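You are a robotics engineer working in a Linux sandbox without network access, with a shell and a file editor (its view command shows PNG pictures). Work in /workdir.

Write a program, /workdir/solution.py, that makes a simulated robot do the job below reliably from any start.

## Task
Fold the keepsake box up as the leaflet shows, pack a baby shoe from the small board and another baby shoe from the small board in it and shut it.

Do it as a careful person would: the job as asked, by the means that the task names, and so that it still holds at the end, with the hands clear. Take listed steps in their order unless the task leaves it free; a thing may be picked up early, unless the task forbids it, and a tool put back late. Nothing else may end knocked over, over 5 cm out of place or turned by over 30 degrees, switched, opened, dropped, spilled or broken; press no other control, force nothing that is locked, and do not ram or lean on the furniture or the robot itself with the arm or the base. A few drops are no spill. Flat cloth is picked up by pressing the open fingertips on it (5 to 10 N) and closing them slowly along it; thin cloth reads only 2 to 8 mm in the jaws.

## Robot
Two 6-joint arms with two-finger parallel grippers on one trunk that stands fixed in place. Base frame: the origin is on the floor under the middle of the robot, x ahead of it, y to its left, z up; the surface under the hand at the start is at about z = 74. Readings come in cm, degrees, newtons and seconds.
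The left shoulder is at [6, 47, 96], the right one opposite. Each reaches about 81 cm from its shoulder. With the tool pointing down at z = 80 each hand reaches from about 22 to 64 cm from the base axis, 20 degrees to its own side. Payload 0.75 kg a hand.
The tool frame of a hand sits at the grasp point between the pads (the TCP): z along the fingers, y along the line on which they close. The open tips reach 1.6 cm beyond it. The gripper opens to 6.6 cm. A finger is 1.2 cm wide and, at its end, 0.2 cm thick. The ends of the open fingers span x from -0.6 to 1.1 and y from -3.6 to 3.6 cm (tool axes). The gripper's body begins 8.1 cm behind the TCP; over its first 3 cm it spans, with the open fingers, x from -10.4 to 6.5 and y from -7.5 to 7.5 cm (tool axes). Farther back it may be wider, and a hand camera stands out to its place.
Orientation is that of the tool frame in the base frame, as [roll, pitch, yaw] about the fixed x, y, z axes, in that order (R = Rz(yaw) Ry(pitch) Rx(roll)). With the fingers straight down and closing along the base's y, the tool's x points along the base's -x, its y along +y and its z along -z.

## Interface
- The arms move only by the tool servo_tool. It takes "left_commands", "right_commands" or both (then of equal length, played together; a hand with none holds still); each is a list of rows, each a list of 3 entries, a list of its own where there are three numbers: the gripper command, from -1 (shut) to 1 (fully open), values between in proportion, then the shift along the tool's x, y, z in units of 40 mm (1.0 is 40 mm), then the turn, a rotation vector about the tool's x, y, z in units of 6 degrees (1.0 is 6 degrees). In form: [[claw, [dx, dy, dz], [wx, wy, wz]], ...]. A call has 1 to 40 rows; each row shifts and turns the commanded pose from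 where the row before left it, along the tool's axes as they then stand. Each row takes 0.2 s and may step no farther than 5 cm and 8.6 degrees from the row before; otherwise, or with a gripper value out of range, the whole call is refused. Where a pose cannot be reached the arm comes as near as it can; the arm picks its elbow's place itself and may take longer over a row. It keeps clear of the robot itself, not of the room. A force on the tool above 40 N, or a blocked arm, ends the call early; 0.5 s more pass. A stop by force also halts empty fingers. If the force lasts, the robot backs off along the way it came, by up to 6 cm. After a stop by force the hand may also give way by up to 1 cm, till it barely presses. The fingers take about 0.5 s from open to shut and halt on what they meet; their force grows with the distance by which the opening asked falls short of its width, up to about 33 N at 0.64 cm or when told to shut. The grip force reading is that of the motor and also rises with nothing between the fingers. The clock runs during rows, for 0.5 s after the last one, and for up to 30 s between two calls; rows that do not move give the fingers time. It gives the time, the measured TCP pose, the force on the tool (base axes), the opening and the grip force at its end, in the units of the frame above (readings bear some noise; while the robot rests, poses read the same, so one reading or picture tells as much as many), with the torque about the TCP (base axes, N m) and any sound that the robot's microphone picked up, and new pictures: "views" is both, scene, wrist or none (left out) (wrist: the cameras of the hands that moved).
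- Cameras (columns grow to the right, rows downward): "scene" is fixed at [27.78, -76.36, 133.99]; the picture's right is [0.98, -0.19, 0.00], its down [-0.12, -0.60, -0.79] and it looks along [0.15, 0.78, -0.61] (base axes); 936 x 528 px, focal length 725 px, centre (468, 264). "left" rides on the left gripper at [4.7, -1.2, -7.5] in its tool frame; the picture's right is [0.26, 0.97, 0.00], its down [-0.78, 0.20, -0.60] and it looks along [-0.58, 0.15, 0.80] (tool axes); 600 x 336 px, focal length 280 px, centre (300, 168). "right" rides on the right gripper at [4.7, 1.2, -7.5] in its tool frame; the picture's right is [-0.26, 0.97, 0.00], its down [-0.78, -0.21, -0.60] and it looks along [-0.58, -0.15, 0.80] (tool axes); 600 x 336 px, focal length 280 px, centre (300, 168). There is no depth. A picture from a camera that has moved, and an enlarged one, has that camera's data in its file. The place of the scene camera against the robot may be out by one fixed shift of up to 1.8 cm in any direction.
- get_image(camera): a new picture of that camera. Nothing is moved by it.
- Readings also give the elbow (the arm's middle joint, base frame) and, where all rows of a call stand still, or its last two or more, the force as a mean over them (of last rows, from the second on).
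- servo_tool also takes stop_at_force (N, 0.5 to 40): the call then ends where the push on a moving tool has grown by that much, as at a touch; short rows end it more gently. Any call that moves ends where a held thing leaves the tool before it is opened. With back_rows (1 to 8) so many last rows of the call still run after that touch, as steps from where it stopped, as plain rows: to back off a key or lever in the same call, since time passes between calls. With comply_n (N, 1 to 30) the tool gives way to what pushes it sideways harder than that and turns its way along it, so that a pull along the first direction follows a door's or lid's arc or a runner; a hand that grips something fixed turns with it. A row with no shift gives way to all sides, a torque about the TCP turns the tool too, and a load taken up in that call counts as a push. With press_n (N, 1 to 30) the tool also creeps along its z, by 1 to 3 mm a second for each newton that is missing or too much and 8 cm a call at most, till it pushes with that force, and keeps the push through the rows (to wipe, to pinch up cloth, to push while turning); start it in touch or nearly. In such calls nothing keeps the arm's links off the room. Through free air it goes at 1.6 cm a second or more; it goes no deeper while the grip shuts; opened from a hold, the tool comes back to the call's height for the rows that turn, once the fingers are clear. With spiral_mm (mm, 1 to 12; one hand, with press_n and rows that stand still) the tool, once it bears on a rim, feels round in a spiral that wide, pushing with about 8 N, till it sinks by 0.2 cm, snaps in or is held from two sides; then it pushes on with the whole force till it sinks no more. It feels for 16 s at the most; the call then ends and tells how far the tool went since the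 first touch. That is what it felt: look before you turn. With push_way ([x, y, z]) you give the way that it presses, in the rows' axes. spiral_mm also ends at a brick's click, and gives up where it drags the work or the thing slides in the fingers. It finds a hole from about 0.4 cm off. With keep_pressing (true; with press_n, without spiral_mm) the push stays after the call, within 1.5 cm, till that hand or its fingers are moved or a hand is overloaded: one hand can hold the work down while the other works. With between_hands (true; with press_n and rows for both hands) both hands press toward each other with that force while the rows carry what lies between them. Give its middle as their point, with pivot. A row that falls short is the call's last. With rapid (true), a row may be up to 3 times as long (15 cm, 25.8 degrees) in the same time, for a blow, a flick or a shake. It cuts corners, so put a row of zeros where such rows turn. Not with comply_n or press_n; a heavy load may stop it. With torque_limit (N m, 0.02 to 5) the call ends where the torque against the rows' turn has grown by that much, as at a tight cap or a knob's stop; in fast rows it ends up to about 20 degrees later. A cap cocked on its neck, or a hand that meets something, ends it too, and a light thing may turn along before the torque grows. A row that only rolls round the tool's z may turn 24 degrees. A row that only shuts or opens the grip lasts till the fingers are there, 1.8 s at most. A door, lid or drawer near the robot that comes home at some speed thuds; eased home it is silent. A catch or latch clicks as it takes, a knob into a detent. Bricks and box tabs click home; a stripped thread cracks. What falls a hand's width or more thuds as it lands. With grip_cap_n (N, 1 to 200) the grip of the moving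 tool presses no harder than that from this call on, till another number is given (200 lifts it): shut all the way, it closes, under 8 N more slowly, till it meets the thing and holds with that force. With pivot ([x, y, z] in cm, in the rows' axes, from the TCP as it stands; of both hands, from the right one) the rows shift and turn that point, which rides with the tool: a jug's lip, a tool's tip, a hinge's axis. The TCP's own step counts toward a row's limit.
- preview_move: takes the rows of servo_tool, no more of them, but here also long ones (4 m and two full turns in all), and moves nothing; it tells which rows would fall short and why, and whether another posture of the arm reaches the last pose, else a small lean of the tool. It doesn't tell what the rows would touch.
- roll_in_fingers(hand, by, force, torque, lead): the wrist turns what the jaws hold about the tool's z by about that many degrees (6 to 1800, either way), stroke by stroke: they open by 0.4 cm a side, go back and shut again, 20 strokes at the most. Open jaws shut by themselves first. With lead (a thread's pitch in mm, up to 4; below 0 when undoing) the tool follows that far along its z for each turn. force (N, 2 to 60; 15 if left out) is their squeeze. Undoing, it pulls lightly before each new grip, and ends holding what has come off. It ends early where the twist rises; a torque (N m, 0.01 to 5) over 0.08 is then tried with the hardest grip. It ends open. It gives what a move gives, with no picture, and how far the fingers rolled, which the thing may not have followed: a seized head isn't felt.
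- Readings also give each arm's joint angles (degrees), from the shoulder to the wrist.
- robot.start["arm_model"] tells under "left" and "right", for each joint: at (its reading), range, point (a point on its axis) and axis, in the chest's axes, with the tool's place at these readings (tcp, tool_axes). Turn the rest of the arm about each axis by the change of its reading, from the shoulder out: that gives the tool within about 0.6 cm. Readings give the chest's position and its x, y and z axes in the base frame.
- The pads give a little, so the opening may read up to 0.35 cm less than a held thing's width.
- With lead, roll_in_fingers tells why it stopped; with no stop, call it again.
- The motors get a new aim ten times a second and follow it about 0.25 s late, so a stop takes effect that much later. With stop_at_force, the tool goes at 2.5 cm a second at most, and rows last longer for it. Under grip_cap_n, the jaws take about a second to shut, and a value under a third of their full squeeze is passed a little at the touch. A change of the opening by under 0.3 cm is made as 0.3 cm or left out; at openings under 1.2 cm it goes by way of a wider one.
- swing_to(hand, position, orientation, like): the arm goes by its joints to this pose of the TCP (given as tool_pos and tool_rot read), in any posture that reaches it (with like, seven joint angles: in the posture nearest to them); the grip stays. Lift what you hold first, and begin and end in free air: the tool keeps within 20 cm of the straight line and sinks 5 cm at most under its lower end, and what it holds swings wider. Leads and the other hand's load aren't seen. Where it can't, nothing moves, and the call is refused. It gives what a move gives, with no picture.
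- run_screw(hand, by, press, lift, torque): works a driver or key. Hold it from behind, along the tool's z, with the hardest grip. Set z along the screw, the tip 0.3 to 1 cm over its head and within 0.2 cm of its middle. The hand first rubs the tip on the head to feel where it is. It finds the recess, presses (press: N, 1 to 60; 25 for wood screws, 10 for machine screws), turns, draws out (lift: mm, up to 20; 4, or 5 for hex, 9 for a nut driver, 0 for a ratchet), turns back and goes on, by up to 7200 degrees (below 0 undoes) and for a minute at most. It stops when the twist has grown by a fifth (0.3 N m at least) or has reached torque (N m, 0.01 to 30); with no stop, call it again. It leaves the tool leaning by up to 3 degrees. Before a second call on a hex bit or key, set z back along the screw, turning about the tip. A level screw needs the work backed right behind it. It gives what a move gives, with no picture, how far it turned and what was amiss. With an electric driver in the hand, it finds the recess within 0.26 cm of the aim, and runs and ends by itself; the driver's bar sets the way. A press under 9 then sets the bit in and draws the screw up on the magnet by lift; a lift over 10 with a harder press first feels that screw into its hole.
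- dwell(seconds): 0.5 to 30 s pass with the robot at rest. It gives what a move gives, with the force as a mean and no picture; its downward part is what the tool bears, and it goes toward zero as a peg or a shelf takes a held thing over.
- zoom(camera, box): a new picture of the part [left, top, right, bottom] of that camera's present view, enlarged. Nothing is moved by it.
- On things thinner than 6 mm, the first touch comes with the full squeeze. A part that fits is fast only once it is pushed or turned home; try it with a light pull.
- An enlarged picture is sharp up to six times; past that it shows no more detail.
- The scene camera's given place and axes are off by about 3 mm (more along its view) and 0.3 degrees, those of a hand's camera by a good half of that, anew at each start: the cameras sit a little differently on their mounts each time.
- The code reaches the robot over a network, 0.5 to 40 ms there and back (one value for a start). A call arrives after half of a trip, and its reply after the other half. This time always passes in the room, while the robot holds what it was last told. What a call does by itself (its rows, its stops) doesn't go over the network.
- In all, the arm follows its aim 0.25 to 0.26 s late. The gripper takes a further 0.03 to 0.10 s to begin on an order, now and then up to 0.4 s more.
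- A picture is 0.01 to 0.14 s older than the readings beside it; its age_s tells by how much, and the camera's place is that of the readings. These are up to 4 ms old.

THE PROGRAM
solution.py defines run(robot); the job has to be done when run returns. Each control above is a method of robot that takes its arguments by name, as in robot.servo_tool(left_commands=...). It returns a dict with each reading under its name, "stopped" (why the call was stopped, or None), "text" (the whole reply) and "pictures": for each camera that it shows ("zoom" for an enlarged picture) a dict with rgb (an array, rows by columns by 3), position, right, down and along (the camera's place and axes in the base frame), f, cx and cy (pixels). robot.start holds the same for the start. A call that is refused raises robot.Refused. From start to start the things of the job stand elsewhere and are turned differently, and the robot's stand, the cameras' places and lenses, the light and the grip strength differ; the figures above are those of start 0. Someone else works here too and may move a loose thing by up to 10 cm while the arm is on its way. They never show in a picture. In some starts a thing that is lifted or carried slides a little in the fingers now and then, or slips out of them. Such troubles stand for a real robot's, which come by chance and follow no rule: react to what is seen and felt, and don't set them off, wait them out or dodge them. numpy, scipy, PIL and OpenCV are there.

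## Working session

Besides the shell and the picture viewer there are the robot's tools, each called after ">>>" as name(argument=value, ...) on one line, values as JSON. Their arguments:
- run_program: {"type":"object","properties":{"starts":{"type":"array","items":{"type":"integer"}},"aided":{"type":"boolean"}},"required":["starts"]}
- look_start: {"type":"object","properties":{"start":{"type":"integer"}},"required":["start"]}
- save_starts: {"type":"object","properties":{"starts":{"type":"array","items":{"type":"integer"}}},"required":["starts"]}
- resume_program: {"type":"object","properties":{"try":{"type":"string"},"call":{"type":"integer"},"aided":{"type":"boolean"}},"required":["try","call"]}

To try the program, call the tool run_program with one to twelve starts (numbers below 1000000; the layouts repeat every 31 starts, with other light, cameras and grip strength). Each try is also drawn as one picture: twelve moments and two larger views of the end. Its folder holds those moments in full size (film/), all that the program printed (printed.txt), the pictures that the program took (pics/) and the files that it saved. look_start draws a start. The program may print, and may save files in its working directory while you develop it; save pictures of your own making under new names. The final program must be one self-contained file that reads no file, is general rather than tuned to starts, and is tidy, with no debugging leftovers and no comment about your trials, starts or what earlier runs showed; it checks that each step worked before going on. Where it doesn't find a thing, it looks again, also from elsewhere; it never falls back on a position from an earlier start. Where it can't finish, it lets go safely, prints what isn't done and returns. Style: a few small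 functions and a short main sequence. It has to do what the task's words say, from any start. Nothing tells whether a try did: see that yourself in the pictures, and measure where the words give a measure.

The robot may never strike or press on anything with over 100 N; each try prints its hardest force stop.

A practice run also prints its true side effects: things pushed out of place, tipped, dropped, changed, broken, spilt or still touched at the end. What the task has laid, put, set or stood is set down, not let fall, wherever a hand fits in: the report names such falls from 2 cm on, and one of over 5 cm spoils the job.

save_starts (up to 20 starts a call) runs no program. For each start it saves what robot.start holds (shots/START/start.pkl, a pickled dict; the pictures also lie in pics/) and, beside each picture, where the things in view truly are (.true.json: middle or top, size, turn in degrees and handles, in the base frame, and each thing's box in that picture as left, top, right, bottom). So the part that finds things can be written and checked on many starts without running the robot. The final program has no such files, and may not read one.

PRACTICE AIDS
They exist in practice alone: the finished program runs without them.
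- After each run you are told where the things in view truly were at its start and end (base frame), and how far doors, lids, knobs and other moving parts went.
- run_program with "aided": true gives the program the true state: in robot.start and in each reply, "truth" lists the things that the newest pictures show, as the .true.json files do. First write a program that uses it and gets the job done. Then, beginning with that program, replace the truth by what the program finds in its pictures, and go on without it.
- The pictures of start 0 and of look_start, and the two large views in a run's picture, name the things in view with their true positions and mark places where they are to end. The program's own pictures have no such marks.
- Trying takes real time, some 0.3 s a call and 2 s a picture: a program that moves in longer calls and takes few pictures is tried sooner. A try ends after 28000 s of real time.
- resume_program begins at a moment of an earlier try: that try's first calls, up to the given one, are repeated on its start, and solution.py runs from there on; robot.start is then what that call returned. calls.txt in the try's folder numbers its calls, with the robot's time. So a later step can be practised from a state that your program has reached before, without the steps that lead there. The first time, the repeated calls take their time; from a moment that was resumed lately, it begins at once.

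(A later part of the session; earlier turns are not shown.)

```bash
cd /workdir; cat src/steps.py
```

```text
# ---------------------------------------------------------------- basic moves

def between(stages):
    """The moves that lead through a table of stages, whose last column counts them."""
    return [row[:-1] for a, b in zip(stages, stages[1:]) for row in np.linspace(a, b, b[-1] + 1)[1:]]


def hover(arm, G, width, height=8):
    """Queue a move to a place above the pose G."""
    return arm.swing(pose(height * UP) @ G, width)


def approach(rig, box, arm, target, width, height=8):
    """Hover over the pose that target() gives, and give that pose as it is after a last look."""
    hover(arm, target(), width, height).go()
    if all(each.free for each in rig.arms):
        confirm(rig, box)
    return target()


def withdraw(arm, height=8):
    """Queue a move off the work, straight up."""
    arm.shift(apply(arm.pose(), TIP) - apply(arm.goal(), TIP), load=0)
    arm.free, arm.lead = True, np.zeros(3)
    return arm.shift(height * UP, step=1.5)


def stand_back(rig, box, *names):
    """Take both hands off the work and look at it, if need be from several places."""
    for aside in (0, 5 * UP + 4 * X, 5 * UP - 4 * X):
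        for arm in rig.arms:
            if not arm.free:
                withdraw(arm)
            park(arm, box, aside)
        rig.go()
        with suppress(Failure):
            return look(rig, box, *names)
        search(box, hand_views(rig), [box.place + [x, y, 0] for x in (-10, 0, 10) for y in (-10, 0, 10)])
    raise Failure('the box was not found again')


def press(arm, G, force):
    """Queue a gentle landing at the pose G that ends with the given push."""
    arm.free = False
    arm.to(pose(1.5 * UP) @ G, step=2).to(pose(.1 * UP) @ G, step=.5)
    return arm.stay(load=-force * UP, rows=3)


def touching(arm, p):
    """Pose of the shut fingertips at p, leaning toward the shoulder as far as the reach demands."""
    home = (arm.chain.points[1] - p) * [1, 1, 0]
    return tool(p, leaning(home, np.interp(np.linalg.norm(home), [46, 54, 64], [0, 20, 31]), home))


def hold(rig, box, arm, spot, lean=None, force=13):
    """Press the shut fingertips on a spot of the flat card; with a lean, they leave room for the other hand."""
    def target():
        B = box.frame()
        p, side = apply(B, [*spot, CARD]), arm.sign * B[:3, 1]
        return touching(arm, p) if lean is None else tool(p, leaning(side, lean, -side))
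    press(arm, approach(rig, box, arm, target, 0), force).go()


def drag(rig, box, place):
    """Slide the flat box to a place under the fingertips of both hands."""
    halfway = placed(*(box.place + place) / 2)
    for arm, v in zip(rig.arms, (11, -19)):
        hold(rig, box, arm, (np.clip(36 - apply(halfway, v * Y)[0], -4, 4), v), force=11)
    spots = [apply(np.linalg.inv(box.frame()) @ arm.pose(), TIP)[:2] for arm in rig.arms]
    start, change = box.place, place - box.place
    count = int(max(np.linalg.norm(change[:2]) / 3, abs(change[2]) / 8)) + 1
    for share in np.arange(1, count + 5) / count:
        box.place = start + min(share, 1) * change
        goals = [apply(box.frame(), [*spot, CARD + .1]) for spot in spots]
        for arm, p in zip(rig.arms, goals):
            arm.to(touching(arm, p + arm.lead), rows=4)
        rig.go()
        misses = [(p - apply(arm.pose(), TIP)) * [1, 1, 0] for arm, p in zip(rig.arms, goals)]
        note('drag', *misses, *[np.array(a.reading('ft_force')) for a in rig.arms], truth(rig.last).get('place'))
        if share >= 1 and np.abs(misses).max() < .3:
            break
        for arm, miss in zip(rig.arms, misses):
            arm.lead = np.clip(arm.lead + .8 * miss, -1.5, 1.5)


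def carry(rig, box, place):
    """Take a side wall in the right hand's jaws and slide the box to a place."""
    arm, ACT = rig.right, ['near wall', 'far wall', 'near back ear', 'near front ear']
    grip = tool([-8.15 if box.angles['near wall'] > 70 else 8.15, 0, 3.5], leaning(-Y, 20, Y))
    G = approach(rig, box, arm, lambda: box.frame() @ grip, 3.5, 6)
    arm.to(G, step=1.5).go()
    arm.free = False
    arm.to(G, width=0, rows=6)
    box.place = place
    arm.to(box.frame() @ grip, step=2, turn=3).stay(rows=2).go()
    arm.stay(width=3.5, rows=4).go()


def move_box(rig, box, place):
    """Bring the box to the place (x, y, yaw) at which the next step is within reach."""
    for count in range(5):
        if np.all(np.abs(box.place - place) < np.array([.8, 1.2, 3.5]) * (1 + count / 4)):
            return
        (carry if box.angles['far wall'] > 70 else drag)(rig, box, np.array(place, float))
        stand_back(rig, box)
    raise Failure('the box does not slide into place')


def insist(rig, box, action, done, what):
    """Repeat an action until the pictures show that it has worked."""
    for count in range(5):
        try:
            action(count)
        except Failure as trouble:
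            note('TROUBLE', trouble)
            for arm in rig.arms:
                arm.reset()
        if done():
            return
    raise Failure(what)


# ---------------------------------------------------------------- folding

# Stages of raising a panel: its angle; tilt, roll and yaw of the hand; push toward the crease; how far
# the fingertip is in from the edge and along it; and the number of moves.
WALK_UNDER = [(0, 4, 0, 11, 8, 0, 0, 0), (.6, 4, 0, 11, 8, 0, 0, 1), (1.15, 4, 24, 11, 8, 0, 0, 5),
              (1.15, 10, 24, -9, 8, 0, 0, 2), (1.15, 10, 4, -9, 8, 0, 0, 4), (1.15, 10, 4, 11, 8, 0, 0, 2),
              (1.15, 14, 24, 11, 8, 0, 0, 4), (2.6, 14, 24, 0, 8, 0, 0, 2)]
LIFT = [(21, 17, 18, 0, 6, 0, 0, 4), (35, 17, 18, 0, 5, 0, 0, 2)]
SWING_UP = LIFT + [(55, 15, 20, 0, 2, .4, 0, 2), (90, 3, 24, 0, 0, 1, 1.2, 3)]
FLAP_UP = LIFT + [(55, 19, 14, 0, 2, .4, 0, 2), (95, 22, 8, 0, 0, 1, 0, 3)]
CURL_UP = [(15, 22, 16, 0, 5, 0, 0, 3), (40, 38, 12, 0, 2, .5, 0, 4), (100, 25, 8, 0, 0, 1, -4, 7), (178, 25, 0, 0, 0, 1, -4.5, 8)]
NARROWING = {'flap': ([50, 110], [OPEN, 3]), 'inner': ([110, 165], [OPEN, 4])}     # angles, and the opening at each
PUSH = 1
FRONT = ('front', 'top', 'inner')
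LOCKED = {'front': 90, 'top': 81, 'inner': 99, 'far wall': 90, 'near wall': 90, 'far front ear': 90, 'near front ear': 90}


def springback(angle):
    """The angle at which a crease comes to rest after it was bent to the given one."""
    return max(0, .66 * angle - 10)


def curled(angle):
    """How a bend of the inner wall's edge is shared among the three creases of the front."""
    front = np.interp(angle, [0, 40, 100, 116, 150, 180], [0, 25, 85, 91, 91, 84])
    inner = np.interp(angle, [0, 40, 100, 116], [0, 7, 7, 12])
    return dict(front=front, top=angle - front - inner, inner=inner)


def raise_panel(box, arm, name, lean, along, stages):
    """Walk one fingertip under the edge of a panel that lies on the table, and swing the panel up.

    The corners of the fingertip lift the cut edge in turn by friction, while the hand rolls toward `lean`
    and back, until the finger is under the card.
    """
    point, out, span = crease(name)
    edge = point + span * out + along * lean - CARD / 2 * UP
    B = box.frame()[:3, :3]
    upright = frame(-UP, -lean)
    outer = upright.T @ out / 2
    shares = curled if name == 'inner' else lambda angle: {name: angle}
    per_cm = 1 / (1 + .63 * (name == 'inner')) * 5.5 / span
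    drop = gone = 0
    before = dict(box.angles)

    def opening():
        return np.interp(sum(box.angles[panel] for panel in shares(0)), *NARROWING.get(name, ([0], [OPEN])))

    def tip(T):
        return apply(T, TIP + opening() * outer) - abs(T[2, 0]) / 2 * UP

    def hand(angle, tilt, roll, yaw, inset, aside=0):
        box.angles.update(shares(angle))
        p = apply(box.frame(name), edge - inset * out + aside * lean) + (drop + max(0, angle - 90) / 400) * UP
        R = B @ rot(yaw * np.cross(lean, out)) @ rot(tilt * np.cross(UP, out)) @ rot(roll * np.cross(UP, lean)) @ upright
        return pose(p - tip(pose(0, R)), R)

    start = sum(before[panel] for panel in shares(0))
    walk = [(angle * per_cm, *rest) for angle, *rest in WALK_UNDER]
    moves = between(walk + stages)
    if start < 4:
        G = hand(0, 4, 0, 11, -1)
        press(hover(arm, G, OPEN), G, 1.5).go(); log('down', arm, box, [name])
        drop = tip(arm.pose())[2] - TABLE
        arm.to(hand(0, 4, 0, 11, 0), load=-2 * B @ out - 2 * UP, step=.3).stay(load=-8 * B @ out - 2 * UP, rows=3)
        arm.stay(load=-8 * B @ out - 8 * UP, rows=4).go(); log('push', arm, box, list(shares(0)))
    else:
        moves = [[*move[:4], 0, max(move[5], .8), move[6]] for move in moves if move[0] > max(2, start - 20)]
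        G = hand(*moves[0][:4], -1.5, moves[0][6])
        hover(arm, G, opening()).to(G, step=1.5).go()
    for angle, tilt, roll, yaw, push, inset, aside in moves:
        G = hand(angle, tilt, roll, yaw, inset + gone * min(1, push / 4), aside)
        R = box.frame(name)[:3, :3]
        load = R @ (np.interp(angle, [0, 40, 135, 150], [0, 4, 4, 4 if name == 'inner' else 13]) * UP - push * PUSH * out)
        axes = [R[:, 2], R @ out] if angle > 90 and name != 'inner' else [R[:, 2]]
        arm.follow(G, axes, load=load, width=opening(), step=.8, turn=3, rows=2).go()
        ahead = (push > 3) * (tip(G) - tip(arm.pose())) @ R @ out * (not FAKE)
        gone += .6 * ahead
        if ahead > .65 or gone > 1.5:
            log(f'LOST {angle:.1f} {tilt:.0f} {roll:.0f} {yaw:.0f} ahead{ahead:.2f} g{gone:.2f}', arm, box, list(shares(0)))
            box.angles.update(before)
            raise Failure(f'the finger slipped off the {name}')
        if VERB and angle<25: t=tip(arm.pose())-tip(G); print(f"{angle:.1f} t{tilt:.0f} r{roll:.0f} y{yaw:.0f} | a={truth(arm.rig.last).get(name,-9):.1f} z={tip(arm.pose())[2]-TABLE:.2f} dz={t[2]:.2f} dr={t@B@out:.2f} da={t@B@lean:.2f} g={gone:.2f} lead={arm.lead[2]:.2f} rot{rotvec(arm.pose()[:3,:3]@G[:3,:3].T)} F{np.array(arm.reading('ft_force'))}")
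        if np.isclose(angle, walk[-1][0]) and name != 'inner':
            log(f'walked g{gone:.2f}', arm, box, [name])
            if not stages:
                arm.shift(1.5 * B @ out, load=0, step=.5); withdraw(arm).go(); box.angles.update(before); return
            box.place[:2] -= (gone - .2) * (B @ out)[:2]
            gone = .2
    for _ in range(4 * (name != 'inner')):
        arm.follow(G, axes, rows=8).go()
    log(f'peak{angle:.0f} lead{arm.lead@R[:,2]:.2f} miss{(tip(arm.pose())-tip(G))@R[:,2]:.2f}', arm, box, list(shares(0)))
    peaks = shares(angle)
    for angle in np.linspace(angle, springback(angle) - 10 - 30 * (name == 'inner'), 7)[1:]:
        arm.to(hand(angle, tilt, roll, 0, np.clip(angle / 60 - .7, 0, 1), aside), load=0, width=opening(), step=1.2)
    withdraw(arm).go()
    box.angles.update({panel: springback(peak) for panel, peak in peaks.items()})


def fold_wall(rig, box, side):
    left, right = rig.arms
    name = f'{side} wall'
    arm, other, place, spot = (right, left, [35, -9, 0], (0, 1.5)) if side == 'far' else (left, right, [40.5, -8.2, -12], (1, -2))

    def action(count):
        move_box(rig, box, place)
        hold(rig, box, other, spot, 30)
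        confirm(rig, box)
        peak = 153 + 6 * (box.angles[name] > 60)
        raise_panel(box, arm, name, arm.sign * Y, 2, SWING_UP + [(peak, 6, 26, 0, 0, 1, 2, 7)])
        box.angles.update({ear: -18 for ear in EARS if ear.startswith(side)})

    def done():
        stand_back(rig, box, name)
        return box.angles[name] > 83

    insist(rig, box, action, done, f'the {name} is not up')


def turn_ear(box, arm, side, end, peak):
    """Take an ear in the jaws from above and turn it in about its crease."""
    s, e = (1 if side == 'far' else -1), (1 if end == 'front' else -1)
    name, wall = f'{side} {end} ear', f'{side} wall'
    spot = np.array([s * 11.1, e * 11.5, CARD / 2])
    start = max(0, box.angles[name])
    grip = tool(spot, frame(-s * X + .1 * (s + e > 0) * Y, s * e * Y))
    jaws = box.frame(name, start) @ grip
    hover(arm, jaws, OPEN, 6).to(jaws, step=1.5).go(); log('around', arm, box, [name, wall])
    arm.free = False
    arm.to(jaws, width=0, rows=8).stay(rows=2).go(); log('clamp', arm, box, [name, wall])
    for i, angle in enumerate(np.linspace(start, peak, 20)[1:]):
        G = box.frame(name, angle) @ grip
        arm.to(G, turn=8)
        if VERB and i % 2: arm.go(); log(f'ear{angle:.0f} miss{(apply(arm.pose(), TIP) - apply(G, TIP)) @ box.frame()[:3, :3]} rot{rotvec(arm.pose()[:3, :3] @ G[:3, :3].T)} q{arm.joints()}', arm, box, [name, wall])
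    arm.go(); arm.rig.wait(7); log(f'peak{peak:.0f}', arm, box, [name, wall])
    for angle in np.linspace(peak, springback(peak), 10)[1:]:
        arm.to(box.frame(name, angle) @ grip, turn=8)
    arm.stay(width=4, rows=3).go(); log('open', arm, box, [name, wall])
    box.angles[name] = springback(peak)
    withdraw(arm, 6).go()


def fold_ear(rig, box, side, end):
    left, right = rig.arms
    name = f'{side} {end} ear'
    arm, other, spot = {'near back ear': (right, left, (0, 12)), 'near front ear': (left, right, (0, -12)),
                        'far front ear': (right, left, (-3, 18)), 'far back ear': (right, left, (-2, 12))}[name]

    def action(count):
        move_box(rig, box, [38, -4.5, 0] if side == 'near' else [33.5, -15.5, 0])
        hold(rig, box, other, spot, 14)
        confirm(rig, box)
        turn_ear(box, arm, side, end, 155)

    def done():
        stand_back(rig, box, name)
        return box.angles[name] > 76

    insist(rig, box, action, done, f'the {name} is not folded in')


ALL=['front', 'top', 'inner','far wall','near wall','far front ear','near front ear','far back ear','tilt']


def roll_over(rig, box):
    """Turn the top of the front wall in over the ears and pinch it until its tabs click into the floor."""
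    arm, B = rig.left, box.frame()
    outward = B[:3, 1]

    def jaws(front, top, inner, spot, backed, clear=0):
        box.angles.update(front=front, top=top, inner=inner)
        inside = apply(box.frame('inner'), [-4, spot, -clear])
        behind = apply(box.frame('front'), [-4, 8 + min(4, inside[2] - TABLE - np.interp(inner, [10, 60], [1, 0])), -.15])
        outside = backed * behind + (1 - backed) * (inside + 5.4 * outward - 3.6 * UP)
        across = unit(outside - inside)
        R = rot(-np.interp(front + top + inner, [150, 230], [0, 10]) * across) @ frame(np.cross(across, B[:3, 0]), -B[:3, 0])
        return dict(G=tool((outside + inside) / 2, R), width=np.linalg.norm(outside - inside))

    found = [box.angles[name] for name in FRONT]
    first = jaws(*found, 18.6, 0, 1.5)
    hover(arm, first['G'], first['width'], 5).to(**first, step=1.5).go(); log('over', arm, box, ALL)
    stages = [  # angles of the three creases, spot on the inner wall, share of the outer finger, push inward and down, moves
        (*found, 18.6, 0, 0, 0, 0), (70, 60, 5, 18.6, 0, 2, 1, 2), (80, 75, 8, 18.6, 0, 3, 2, 2), (82, 85, 10, 18.6, 1, 3, 4, 2),
        (90, 88, 10, 18.6, 1, 4, 5, 2), (90, 95, 40, 18.8, 1, 2, 5, 3), (90, 97, 60, 19.2, 1, 0, 6, 3)]
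    for *where, inward, down in between(stages):
        arm.follow(**jaws(*where), load=-inward * outward - down * UP, step=.7, turn=3).go()
        log(f'roll{np.array(where)} lead{arm.lead}', arm, box, ALL)
    rig.heard = []
    G = tool(apply(B, [-4, 7.8, 1.1]), arm.goal()[:3, :3])
    for twist in (0, 0, 4, -4, 0):
        arm.to(G @ pose(0, rot(twist * UP)), width=0, load=6 * outward + 3 * UP, rows=6).go(); log('pinch', arm, box, ALL)
        if arm.reading('grip_width') < 1.15 and not twist:
            break
    arm.stay(load=0, rows=3).go(grip_cap_n=7); log('light', arm, box, ALL)
    for down in (6, 10, 14, 18):
        if len(rig.heard) > 1 or apply(arm.pose(), TIP)[2] < TABLE + .5:
            break
        arm.stay(load=-down * UP, rows=4).go(); log('down', arm, box, ALL)
    arm.stay(width=4, load=0, rows=3).go(grip_cap_n=200); log('open', arm, box, ALL)
    box.angles.update(LOCKED if rig.heard or FAKE else dict(front=60, top=70, inner=30))
    withdraw(arm, 7).go()


def fold_front(rig, box):
    left, right = rig.arms

    def steady():
        move_box(rig, box, [35, -8.5, 0])
        hold(rig, box, right, (2.4, -2.3), 20)
        confirm(rig, box)

    def curl(count):
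        steady()
        raise_panel(box, left, 'inner', X, 1, CURL_UP)

    def is_curled():
        stand_back(rig, box, 'front', 'top')
        return box.angles['front'] > 30 or FAKE

    def latch(count):
        hold(rig, box, right, (2.4, -2.3), 20)
        confirm(rig, box)
        roll_over(rig, box)

    def is_latched():
        stand_back(rig, box, *FRONT)
        return box.angles['front'] > 79

    insist(rig, box, curl, is_curled, 'the front wall is not up')
    insist(rig, box, latch, is_latched, 'the front wall is not locked')
    box.angles.update(LOCKED)
    box.locked.update(LOCKED)


def fold_lid_edge(rig, box, name):
    left, right = rig.arms
    wing = SWING_UP + [(160, 6, 26, 0, 0, 1, 1.5, 7)]
    place, lean, stages, least = {'far wing': ([33, 7, 0], -Y, wing, 86), 'near wing': ([32.5, 5.4, 21], -Y, wing, 86),
                                  'flap': ([32, 6.5, 8], X, FLAP_UP, 42)}[name]

    def action(count):
        move_box(rig, box, place)
        hold(rig, box, left, (0, -18), 33, force=16)
        confirm(rig, box)
        raise_panel(box, right, name, lean, -.5, stages)

    def done():
        stand_back(rig, box, name)
        return box.angles[name] > least

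    insist(rig, box, action, done, f'the {name} is not up')
    if name != 'flap':
        box.angles[name] = min(box.angles[name], 97)
        box.locked.add(name)


def fold_tray(rig, box):
    for side in ('far', 'near'):
        fold_wall(rig, box, side)
    note('STAGE sides')
    for side, end in (('near', 'back'), ('near', 'front'), ('far', 'front'), ('far', 'back')):
        fold_ear(rig, box, side, end)
    note('STAGE ears')
    fold_front(rig, box)
    note('STAGE front')
```

```bash
cd /workdir; cat src/model.py src/look.py src/devhead.py src/devmain.py
```

```text
# ---------------------------------------------------------------- the box
# Flat blank, base in the middle: x leads to the far side wall, y to the front wall.

CARD = 0.3


def mirrored(half):
    return half + [(-x, y) for x, y in half[::-1]]


def blank_panels():
    """Each panel's parent, a point of its crease, the way out from the crease, and its outline."""
    panels = {
        'base': (None, None, None, mirrored([(8.15, 8.15), (8.15, -8.15)])),
        'front': ('base', (0, 8.15), Y, mirrored([(8.28, 13.66), (8.28, 8.15)])),
        'top': ('front', (0, 13.66), Y, mirrored([(7.9, 14.34), (7.9, 13.66)])),
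        'inner': ('top', (0, 14.34), Y, mirrored([(7.57, 19.78), (7.9, 14.34)])),
        'back': ('base', (0, -8.15), -Y, mirrored([(8.28, -8.15), (8.28, -13.66)])),
        'lid': ('back', (0, -13.66), -Y, mirrored([(7.8, -13.66), (7.8, -28.97)])),
        'flap': ('lid', (0, -28.97), -Y, mirrored([(7.4, -28.97), (6.1, -33.5)])),
    }
    wing = [(7.8, -14.2), (9, -14.4), (10.3, -15.7), (11.5, -17.3), (12.45, -19.2), (12.45, -26.3), (7.8, -28.1)]
    ear = [(8.48, 7.8), (8.48, 13.75), (12.4, 13.75), (13.45, 11.9), (13.45, 7.8)]
    for side, s in (('far', 1), ('near', -1)):
        wall = [(8.15, 7.8), (13.65, 7.8), (13.65, -7.8), (8.15, -7.8)]
        panels[f'{side} wall'] = ('base', (s * 8.15, 0), s * X, [(s * x, y) for x, y in wall])
        panels[f'{side} wing'] = ('lid', (s * 7.8, -22.75), s * X, [(s * x, y) for x, y in wing])
        for end, e in (('front', 1), ('back', -1)):
            outline = [(s * x, e * y) for x, y in ear]
            panels[f'{side} {end} ear'] = (f'{side} wall', (s * 11, e * 7.8), e * Y, outline)
    return panels


def rim(outline):
    """Points along the longer sides of an outline, and the way out at each."""
    points, outward = [], []
    for a, b in zip(outline, np.roll(outline, -1, 0)):
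        length, out = np.linalg.norm(b - a), unit(np.cross(b - a, UP))
        for s in np.linspace(.4, length - .4, int(length / .6) * (length > 1.5)):
            points.append(a + (b - a) * s / length)
            outward.append(out * np.sign(out @ (a - outline.mean(0))))
    return np.array(points), np.array(outward)


PANELS = blank_panels()
EARS = [name for name in PANELS if name.endswith(' ear')]
OUTLINES = {name: np.insert(np.array(panel[3], float), 2, 0, axis=1) for name, panel in PANELS.items()}
RIMS = {name: rim(outline) for name, outline in OUTLINES.items()}


def placed(x, y, yaw):
    return pose([x, y, TABLE], rot(yaw * UP))


def crease(name):
    """A point of a panel's crease, the way out from it and the panel's length, in the flat blank."""
    _, point, out, outline = PANELS[name]
    return np.array([*point, CARD / 2]), out, np.max((np.array(outline) - point) @ out[:2])


@lru_cache(500)
def hinge(name, angle):
    point, out, _ = crease(name)
    return about(point, angle * np.cross(out, UP))


class Box:
    """Where the box stands (x, y, yaw) and how far each crease is folded."""

    def __init__(self, place):
        self.place = np.array(place, float)
        self.angles = {name: 0. for name in PANELS if name != 'base'}
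        self.locked = set()

    def frame(self, name='base', angle=None):
        """Takes points of a panel from the flat blank to the robot's frame."""
        if name == 'base':
            return placed(*self.place)
        return self.frame(PANELS[name][0]) @ hinge(name, self.angles[name] if angle is None else angle)

    def frames(self):
        frames = {'base': self.frame()}
        for name, angle in self.angles.items():
            frames[name] = frames[PANELS[name][0]] @ hinge(name, angle)
        return frames


# ---------------------------------------------------------------- finding the box

# Poses from which the hands look at the flat blank to calibrate the arms: x, y of the left and of the right
# hand, height over the table, the side of the left camera in degrees from x, and the lean away from it.
SURVEY = [(36, 16, -26, 21, 90, 0), (44, 11, -20, 11, 60, -15), (28, 10, -19, 12, 150, -5),
          (35, 10, -19, 22, 195, 12), (39, 9, -19, 14, 245, -5)]


def hand_views(rig):
    """Pictures from the hands that are not at work."""
    rig.wait(.5)
    return [View(rig.picture(arm.side), arm) for arm in rig.arms if arm.free and not arm.load.any()]


def spot_box(view):
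    """The flat blank as the scene camera sees it, or None."""
    rows, columns = np.nonzero(view.card)
    points = view.on_level(np.column_stack([columns, rows]), TABLE)
    points = points[(np.abs(points[:, 0] - 40) < 25) & (np.abs(points[:, 1] + 5) < 45)]
    if len(points) < 1500:
        return None
    box, middle = Box([0, 0, 0]), np.median(points, 0)
    search(box, [view], [[*(middle + rot(yaw * UP) @ (5 * Y))[:2], yaw] for yaw in range(-60, 61, 30)])
    return box


def survey(rig):
    """Look at the flat blank from all round with both hands."""
    views = []
    for x, *across, height, azimuth, lean in SURVEY:
        for arm, y in zip(rig.arms, across):
            side = rot(arm.sign * azimuth * UP) @ X
            arm.swing(tool([x, y, TABLE + height], leaning(-side, lean, side)), OPEN)
        rig.go()
        views += hand_views(rig)
    return views


def find_box(rig):
    """Find the flat blank, and calibrate the arms on it."""
    view = View(rig.start['pictures']['scene'])
    for _ in range(4):
        box, views = spot_box(view), survey(rig)
        box = box or spot_box(views[0]) or spot_box(views[1])
        if box:
            misses = calibrate(box, views)
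            for arm in rig.arms:
                arm.reset()
            note('calibrated', len(misses), np.mean(np.abs(misses) < 2), box.place, *[arm.offsets for arm in rig.arms])
            if len(misses) > 400 and np.mean(np.abs(misses) < 2) > .8:
                return box
        view = View(rig.picture('scene'))
    raise Failure('the flat box was not found')


def park(arm, box, aside=0):
    """Queue a move to the arm's own side, from where its camera overlooks the box."""
    x, y, _ = box.place
    y = np.clip(y + 24, 14, 30) if arm.side == 'left' else np.clip(y - 33, -40, -26)
    return arm.swing(tool([np.clip(x - 4, 29, 42), y, TABLE + 21] + aside * np.ones(3), frame(-UP, arm.sign * Y)), OPEN)


def look(rig, box, *names):
    """Measure where the box stands and how far its creases are folded; the named ones have just been worked on."""
    views = hand_views(rig)
    search(box, views, [box.place])
    for _ in range(2):
        for name in names:
            sweep(box, views, name)
        search(box, views, [box.place])
        raised = [name for name, angle in box.angles.items() if name not in box.locked
                  and (angle < 30 < box.angles[PANELS[name][0]] if name in EARS else angle > 3)]
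        edges = fit(box, views, raised)
        if not names:
            break
    EDGES[:] = views, edges
    if sum(len(points) for found in edges for _, points, _, _ in found) < 60:
        raise Failure('the box is not to be seen')


def confirm(rig, box):
    """Look at the box, which should be where it was last seen."""
    before = box.frame()
    look(rig, box)
    distance, angle = gap(before, box.frame())
    if distance > 2 or angle > 8:
        raise Failure('the box has been moved')
import pickle, os, sys
VERB=FAKE=0
np.set_printoptions(precision=1, suppress=True, linewidth=200)
NAMES={'right side':'near wall','left side':'far wall','right front ear':'near front ear','left front ear':'far front ear','right back ear':'near back ear','left back ear':'far back ear','front wall':'front','wall top':'top','inner wall':'inner','back wall':'back','lid':'lid','right lid wing':'near wing','left lid wing':'far wing','lid flap':'flap'}
OFF0 = {'left': [1.27,0.15,-0.12,-2.45,-1.14,-0.21], 'right': [-0.8,-0.15,-0.03,1.72,0.93,-2.71]}
def truth(r):
    o={}
    for t in r.get('truth') or []:
        if 'now' in t: o[NAMES[t['name'][13:]]]=t['now']
        if t['name']=='keepsake box': o['place']=[*t['centre'][:2],(t['yaw']+360)%360-180]; o['tilt']=t['tilt']
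    return o
def short(o): return ' '.join(f"{''.join(w[0] for w in k.split()) if ' ' in k else k}{'g' if 'wing' in k else ''}={v:.0f}" for k,v in o.items() if k!='place' and abs(v)>.9)+f" {o.get('place')}"
RIG=[]; EDGES=[]
def log(tag,arm=None,box=None,only=None):
    r=RIG[0].last; s=''; t=truth(r)
    if only: t={k:v for k,v in t.items() if k in only or k in('place','tilt')}
    if arm: s=f"{apply(np.linalg.inv(box.frame())@arm.pose(),TIP)} F{np.array(arm.reading('ft_force'))} w{arm.reading('grip_width')}"
    print(f"#{RIG[0].robot.n}",tag,s,short(t))
def snap(name,P=None,half=22,cam='scene'):
    rig=RIG[0]
    if (getattr(rig.robot.r,'fake',0)==1): return
    if cam!='scene': c=rig.robot.get_image(camera=cam)['pictures'][cam]
    else:
        c=rig.start['pictures'].get('scene') or dict(position=np.array([27.78,-76.36,133.99]),right=np.array([.98,-.19,0]),down=np.array([-.12,-.6,-.79]),along=np.array([.15,.78,-.61]),f=725,cx=468,cy=264); D=np.array(P)-c['position']; d=D@c['along']; x,y=D@c['right']/d*c['f']+c['cx'],D@c['down']/d*c['f']+c['cy']; w=half*c['f']/d
        c=rig.robot.zoom(camera='scene',box=[int(v) for v in (max(0,x-w),max(0,y-w*.56),min(936,x+w),min(528,y+w*.56))])['pictures']['zoom']
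    cv2.imwrite(name+'.png',c['rgb'][...,::-1])
class Counted:
    def __init__(s,r): s.r=r; s.n=0; s.start=r.start; s.Refused=r.Refused; s.known={}; s.shoes=[]
    def __getattr__(s,k):
        def f(**a):
            s.n+=1; o=getattr(s.r,k)(**a); s.known.update(truth(o)); s.shoes=[(*t['centre'],(t['yaw']+180)%180-90,t['tilt']) for t in o.get('truth') or [] if t['name']=='baby shoe'] or s.shoes
            if o.get('stopped'): print('STOP',s.n,o['stopped'][:150])
            elif k=='servo_tool' and 'short' in o['text']: print('SHORT',s.n,[l for l in o['text'].split('\n') if 'short' in l][0][:200])
            for l in o.get('text','').split('\n'):
                if any(w in l.lower() for w in ('click','sound','heard','thud','microph')): print('SOUND',s.n,l[:200])
            return o
        return f
import builtins
def print(*a, **k):
    if FAKE: return builtins.print(*a, **k)
    with open('log.txt','a') as f: builtins.print(*a, file=f)
def note(*a): print(f'#{RIG[0].robot.n}',*[round(x,2) if isinstance(x,float) else x for x in a])
_View=View
class View(_View):
    def __init__(s,picture,arm=None):
        _View.__init__(s,picture,arm)
        s.raw=dict(picture,rgb=cv2.imencode('.jpg',picture['rgb'],[1,97])[1])
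def keep(name,views,**k):
    pickle.dump(dict(k,views=[(v.raw,getattr(v,'arm',None) and v.arm.side,getattr(v,'joints',None)) for v in views],cal={a.side:(a.offsets,a.mount) for a in RIG[0].arms},start={k:v for k,v in RIG[0].start.items() if k!='pictures'}),open(name+'.pkl','wb'))
_hv=hand_views
def hand_views(rig): return [] if FAKE==1 else _hv(rig)
_look=look
def look(rig,box,*names):
    if FAKE==1: return
    pred=(box.place.copy(),dict(box.angles)); err=None
    try: _look(rig,box,*names)
    except Failure as e: err=e
    views,edges=EDGES; t=rig.robot.known
    keep(f'look{rig.robot.n:04d}',views,pred=pred,truth=dict(t),names=names,got=(box.place.copy(),dict(box.angles)))
    note('look',sys._getframe(1+(sys._getframe(1).f_code.co_name=='confirm')).f_code.co_name,[sum(len(e[1]) for e in E) for E in edges],box.place,'moved',box.place-pred[0],'err',box.place-t.get('place',box.place),*[f"{n}:{pred[1][n]:.0f}>{box.angles[n]:.0f}({t.get(n,-1):.0f})" for n in names],*[f"!{n}:{a:.0f}({t[n]:.0f})" for n,a in box.angles.items() if n in t and n not in names and abs(a-t[n])>6])
    if FAKE: box.place=pred[0]; box.angles.update(pred[1])
    if err: raise err
_find=find_box
def find_box(rig):
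    box=spot_box(View(rig.start['pictures']['scene'])) if FAKE else _find(rig)
    RIG.append(box); return box
def setup(robot,angles=None,place=None):
    """Fresh start, or a resume with the calibration and state that the earlier try saved."""
    global FAKE
    robot=Counted(robot); resumed='scene' not in robot.start.get('pictures',{}) or robot.start['t']>0
    if resumed:
        D=pickle.load(open(open('/workdir/tmp/resume.txt').read().strip(),'rb'))
        robot.start=dict(D['start'],**robot.start); robot.n=int(open('/workdir/tmp/resume.txt').read().strip()[-8:-4])
    rig=Rig(robot); RIG[:]=[rig]
    if resumed:
        for a in rig.arms: a.offsets,a.mount=D['cal'][a.side]
        box=Box(D['got'][0]); box.angles.update(D['got'][1]); RIG.append(box); robot.known.update(D['truth'])
    else:
        box=find_box(rig)
        if FAKE and angles: box.angles.update(angles); box.place=np.array(place,float)
    return rig,box
```

```bash
cd /workdir; cat src/vision.py
```

```text
# ---------------------------------------------------------------- seeing

class View:
    """One picture, sorted by colour, with the pose of its camera."""

    def __init__(self, picture, arm=None):
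        self.focal, self.centre = picture['f'], np.array([picture['cx'], picture['cy']]) - .5
        axes = np.column_stack([picture['right'], picture['down'], picture['along']])
        self.camera = self.told = pose(picture['position'], Rotation.from_matrix(axes).as_matrix())
        if arm:
            self.arm, self.joints = arm, arm.joints()
            self.camera = self.corrected(arm.offsets, arm.mount)
        red, green, blue = cv2.split(cv2.GaussianBlur(picture['rgb'].astype(np.float32), (0, 0), .7))
        total = red + green + blue + 30
        self.green, yellow = (green - red) / total, (green - blue) / total
        self.card = self.green > .09
        self.wood = (yellow - self.green > .065) & (yellow > .04) | (total > 690) & (self.green < .02)
        self.pink = (self.green + .6 * yellow < -.035) & (self.green > -.16) & (yellow < .045) & (total > 150)
        self.votes = cv2.resize(self.card - self.wood.astype(np.float32), None, fx=.5, fy=.5, interpolation=cv2.INTER_AREA)

    def corrected(self, offsets, mount):
        """The pose of a hand camera, given the errors of the arm's joints and of the camera's mount."""
        forward = self.arm.chain.forward
        return forward(self.joints + offsets) @ np.linalg.inv(forward(self.joints)) @ self.told @ nudge(mount)

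    def pixels(self, points, camera=None):
        camera = self.camera if camera is None else camera
        local = (points - camera[:3, 3]) @ camera[:3, :3]
        return self.focal * local[..., :2] / np.maximum(local[..., 2:], 1) + self.centre

    def on_level(self, pixels, z):
        """Where the rays through some pixels meet the height z."""
        rays = np.insert((pixels - self.centre) / self.focal, 2, 1, axis=-1) @ self.camera[:3, :3].T
        return self.camera[:3, 3] + rays * (z - self.camera[2, 3]) / np.minimum(rays[..., 2:], -.05)

    def facing(self, F):
        """Lifts points of the flat blank to the face of a panel that is turned to the camera."""
        return CARD * UP * (F[:3, 2] @ (self.camera[:3, 3] - F[:3, 3]) > 0)

    def silhouette(self, frames):
        """The box as it would cover the picture, at half size."""
        mask = np.zeros(self.votes.shape, np.uint8)
        for name, F in frames.items():
            corners = self.pixels(apply(F, OUTLINES[name] + self.facing(F)))
            cv2.fillPoly(mask, [np.round(4 * corners - 2).astype(np.int32)], 1, shift=3)
        return mask

    def across(self, F, points, outward):
        """Pixels of points on a panel's outline, and the way across the outline at each."""
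        at = self.pixels(apply(F, points))
        run = self.pixels(apply(F, points + .1 * np.cross(UP, outward))) - at
        normal = run[:, ::-1] * [1, -1] / (np.linalg.norm(run, axis=1, keepdims=True) + 1e-9)
        return at, normal * np.sign(np.sum(normal * (self.pixels(apply(F, points + .1 * outward)) - at), 1, keepdims=True))

    def cut_edge(self, name, F):
        """How plainly the brown cut edge of a panel shows against the card behind it."""
        points, outward = RIMS[name]
        at, normal = self.across(F, points + CARD / 2 * UP, outward)
        before, on, after = sample(self.green, at + np.array([-3.5, 0, 3.5])[:, None, None] * normal)
        beside = np.minimum(before, after)
        seen = np.sum(outward @ F[:3, :3].T * (self.camera[:3, 3] - apply(F, points)), 1) > 0
        return np.sum(np.clip(beside - on, 0, .1) * (seen & (beside > .09) & (outward @ crease(name)[1] > -.5)))

    def edges(self, frames, reach):
        """Points on the outline of the box that find an edge between card and table within `reach` pixels.

        Gives each one's panel, its place in the blank, the pixel of the edge and the edge's normal.
        """
        mask, steps = self.silhouette(frames), np.arange(-reach - 4, reach + 4.1, .5)
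        for name, F in frames.items():
            points, outward = RIMS[name]
            points = points + self.facing(F)
            at, normal = self.across(F, points, outward)
            lines = at[:, None] + steps[:, None] * normal[:, None]
            green, wood = sample(self.green, lines), sample(self.wood, lines)
            fall = np.where((green[:, 2:-14] > .09) & (wood[:, 16:] > .5), green[:, 7:-9] - green[:, 9:-7], 0)
            best = np.argmax(fall * np.exp(-.5 * (steps[8:-8] / reach) ** 2), 1)
            rows, near = np.arange(len(at)), best[:, None] + np.arange(5, 12)
            weights = np.maximum(green[rows[:, None], near - 1] - green[rows[:, None], near + 1], 1e-6)
            found = at + normal * (np.sum(weights * steps[near], 1) / weights.sum(1))[:, None]
            covered = sample(mask, (at[:, None] + np.array([[3], [6]]) * normal[:, None]) / 2 - .25).sum(1)
            good = (fall[rows, best] > .015) & (covered < .3)
            yield name, points[good], found[good], normal[good]

    def misses(self, edges, frames, camera):
        """Distances in pixels between the edges that were found and the outline of the box."""
        points = np.vstack([apply(frames[name], points) for name, points, _, _ in edges])
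        found, normal = (np.vstack([edge[i] for edge in edges]) for i in (2, 3))
        return np.sum((self.pixels(points, camera) - found) * normal, 1)


def sample(image, pixels):
    return map_coordinates(image, [pixels[..., 1], pixels[..., 0]], float, order=1)


def nudge(v):
    return pose(v[:3], rot(v[3:]))


def climb(score, start, steps, rounds):
    """Pattern search for the highest score, with steps that are halved from round to round."""
    best, top = np.array(start, float), score(start)
    for scale in .5 ** np.arange(rounds):
        moves, improved = np.vstack([np.diag(steps), -np.diag(steps)]) * scale, True
        while improved:
            improved = False
            for move in moves:
                value = score(best + move)
                if value > top:
                    best, top, improved = best + move, value, True
    return best, top


def cover(box, views):
    """How much card, less how much table, the box covers in the pictures."""
    frames = box.frames()
    return sum(view.votes[view.silhouette(frames) > 0].sum() for view in views)


def search(box, views, starts):
    """Move the box to where it best covers the card in the pictures."""
    def score(place):
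        box.place = place
        return cover(box, views)
    box.place = max((climb(score, start, [3, 3, 8], 5) for start in starts), key=lambda found: found[1])[0]


def sweep(box, views, name):
    """Turn one crease through its whole range to the angle that the pictures show."""
    expected = box.angles[name]

    def score(angle):
        box.angles[name] = angle
        edge = sum(view.cut_edge(name, box.frame(name)) for view in views)
        return cover(box, views) + 150 * edge - .4 * abs(angle - expected)
    score(max(np.arange(-40 if name in EARS else 0, 126, 2.), key=score))


def fit(box, views, names=(), slack=(.15, .25), sure=(3, 3, 6), reaches=(10, 6, 4, 3)):
    """Fit the box's place and the named creases to the edges in the pictures, each camera with some slack.

    Gives the edges that were used in each picture.
    """
    start = np.r_[box.place, [box.angles[name] for name in names], np.zeros(6 * len(views))]
    spread = np.r_[sure, [8] * len(names), np.tile(np.repeat(slack, 3), len(views))]
    x, cameras = np.zeros(len(start)), [view.camera for view in views]

    def arrange(x):
        values = start + x * spread
        box.place = values[:3]
        box.angles.update(zip(names, values[3:]))
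        for view, camera, error in zip(views, cameras, values[3 + len(names):].reshape(-1, 6)):
            view.camera = camera @ nudge(error)
        return box.frames()

    def misses(x):
        frames = arrange(x)
        return np.concatenate([view.misses(found, frames, view.camera) for view, found in zip(views, edges)])

    for reach in reaches:
        frames = arrange(x)
        edges = [list(view.edges(frames, reach)) for view in views]
        x = descend(misses, x, max(.6, reach / 4), 3)
    arrange(x)
    return edges


def descend(misses, x, noise, count):
    """Robust Gauss-Newton steps on the misses, for unknowns that are scaled to a spread of one."""
    for _ in range(count):
        r = misses(x)
        J = np.column_stack([misses(x + step) - r for step in 1e-3 * np.eye(len(x))]) / 1e-3
        weighted = J.T / (4 * (noise ** 2 + r ** 2))
        x = x - np.linalg.solve(weighted @ J + np.eye(len(x)), weighted @ r + x)
    return x


def calibrate(box, views):
    """Find the errors of both arms' joints and camera mounts from pictures of the flat blank.

    Gives the misses, in pixels, that remain.
    """
    arms, edges = list(dict.fromkeys(view.arm for view in views)), []
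    for view in views:
        seen = Box(box.place)
        search(seen, [view], [box.place])
        edges += fit(seen, [view], slack=(1.5, 4), sure=(.01, .01, .01), reaches=(24, 16, 10, 6, 4, 3))
    start = box.place.copy()

    def misses(x):
        box.place = start + 4 * x[:3]
        for arm, errors in zip(arms, x[3:].reshape(-1, 12)):
            arm.offsets, arm.mount = 2.5 * errors[:6], .17 * errors[6:]
        frames = box.frames()
        return np.concatenate([view.misses(found, frames, view.corrected(view.arm.offsets, view.arm.mount))
                               for view, found in zip(views, edges)])

    x = np.zeros(3 + 12 * len(arms))
    for noise in (20, 5, 2, 1):
        x = descend(misses, x, noise, 2)
    return misses(x)
```

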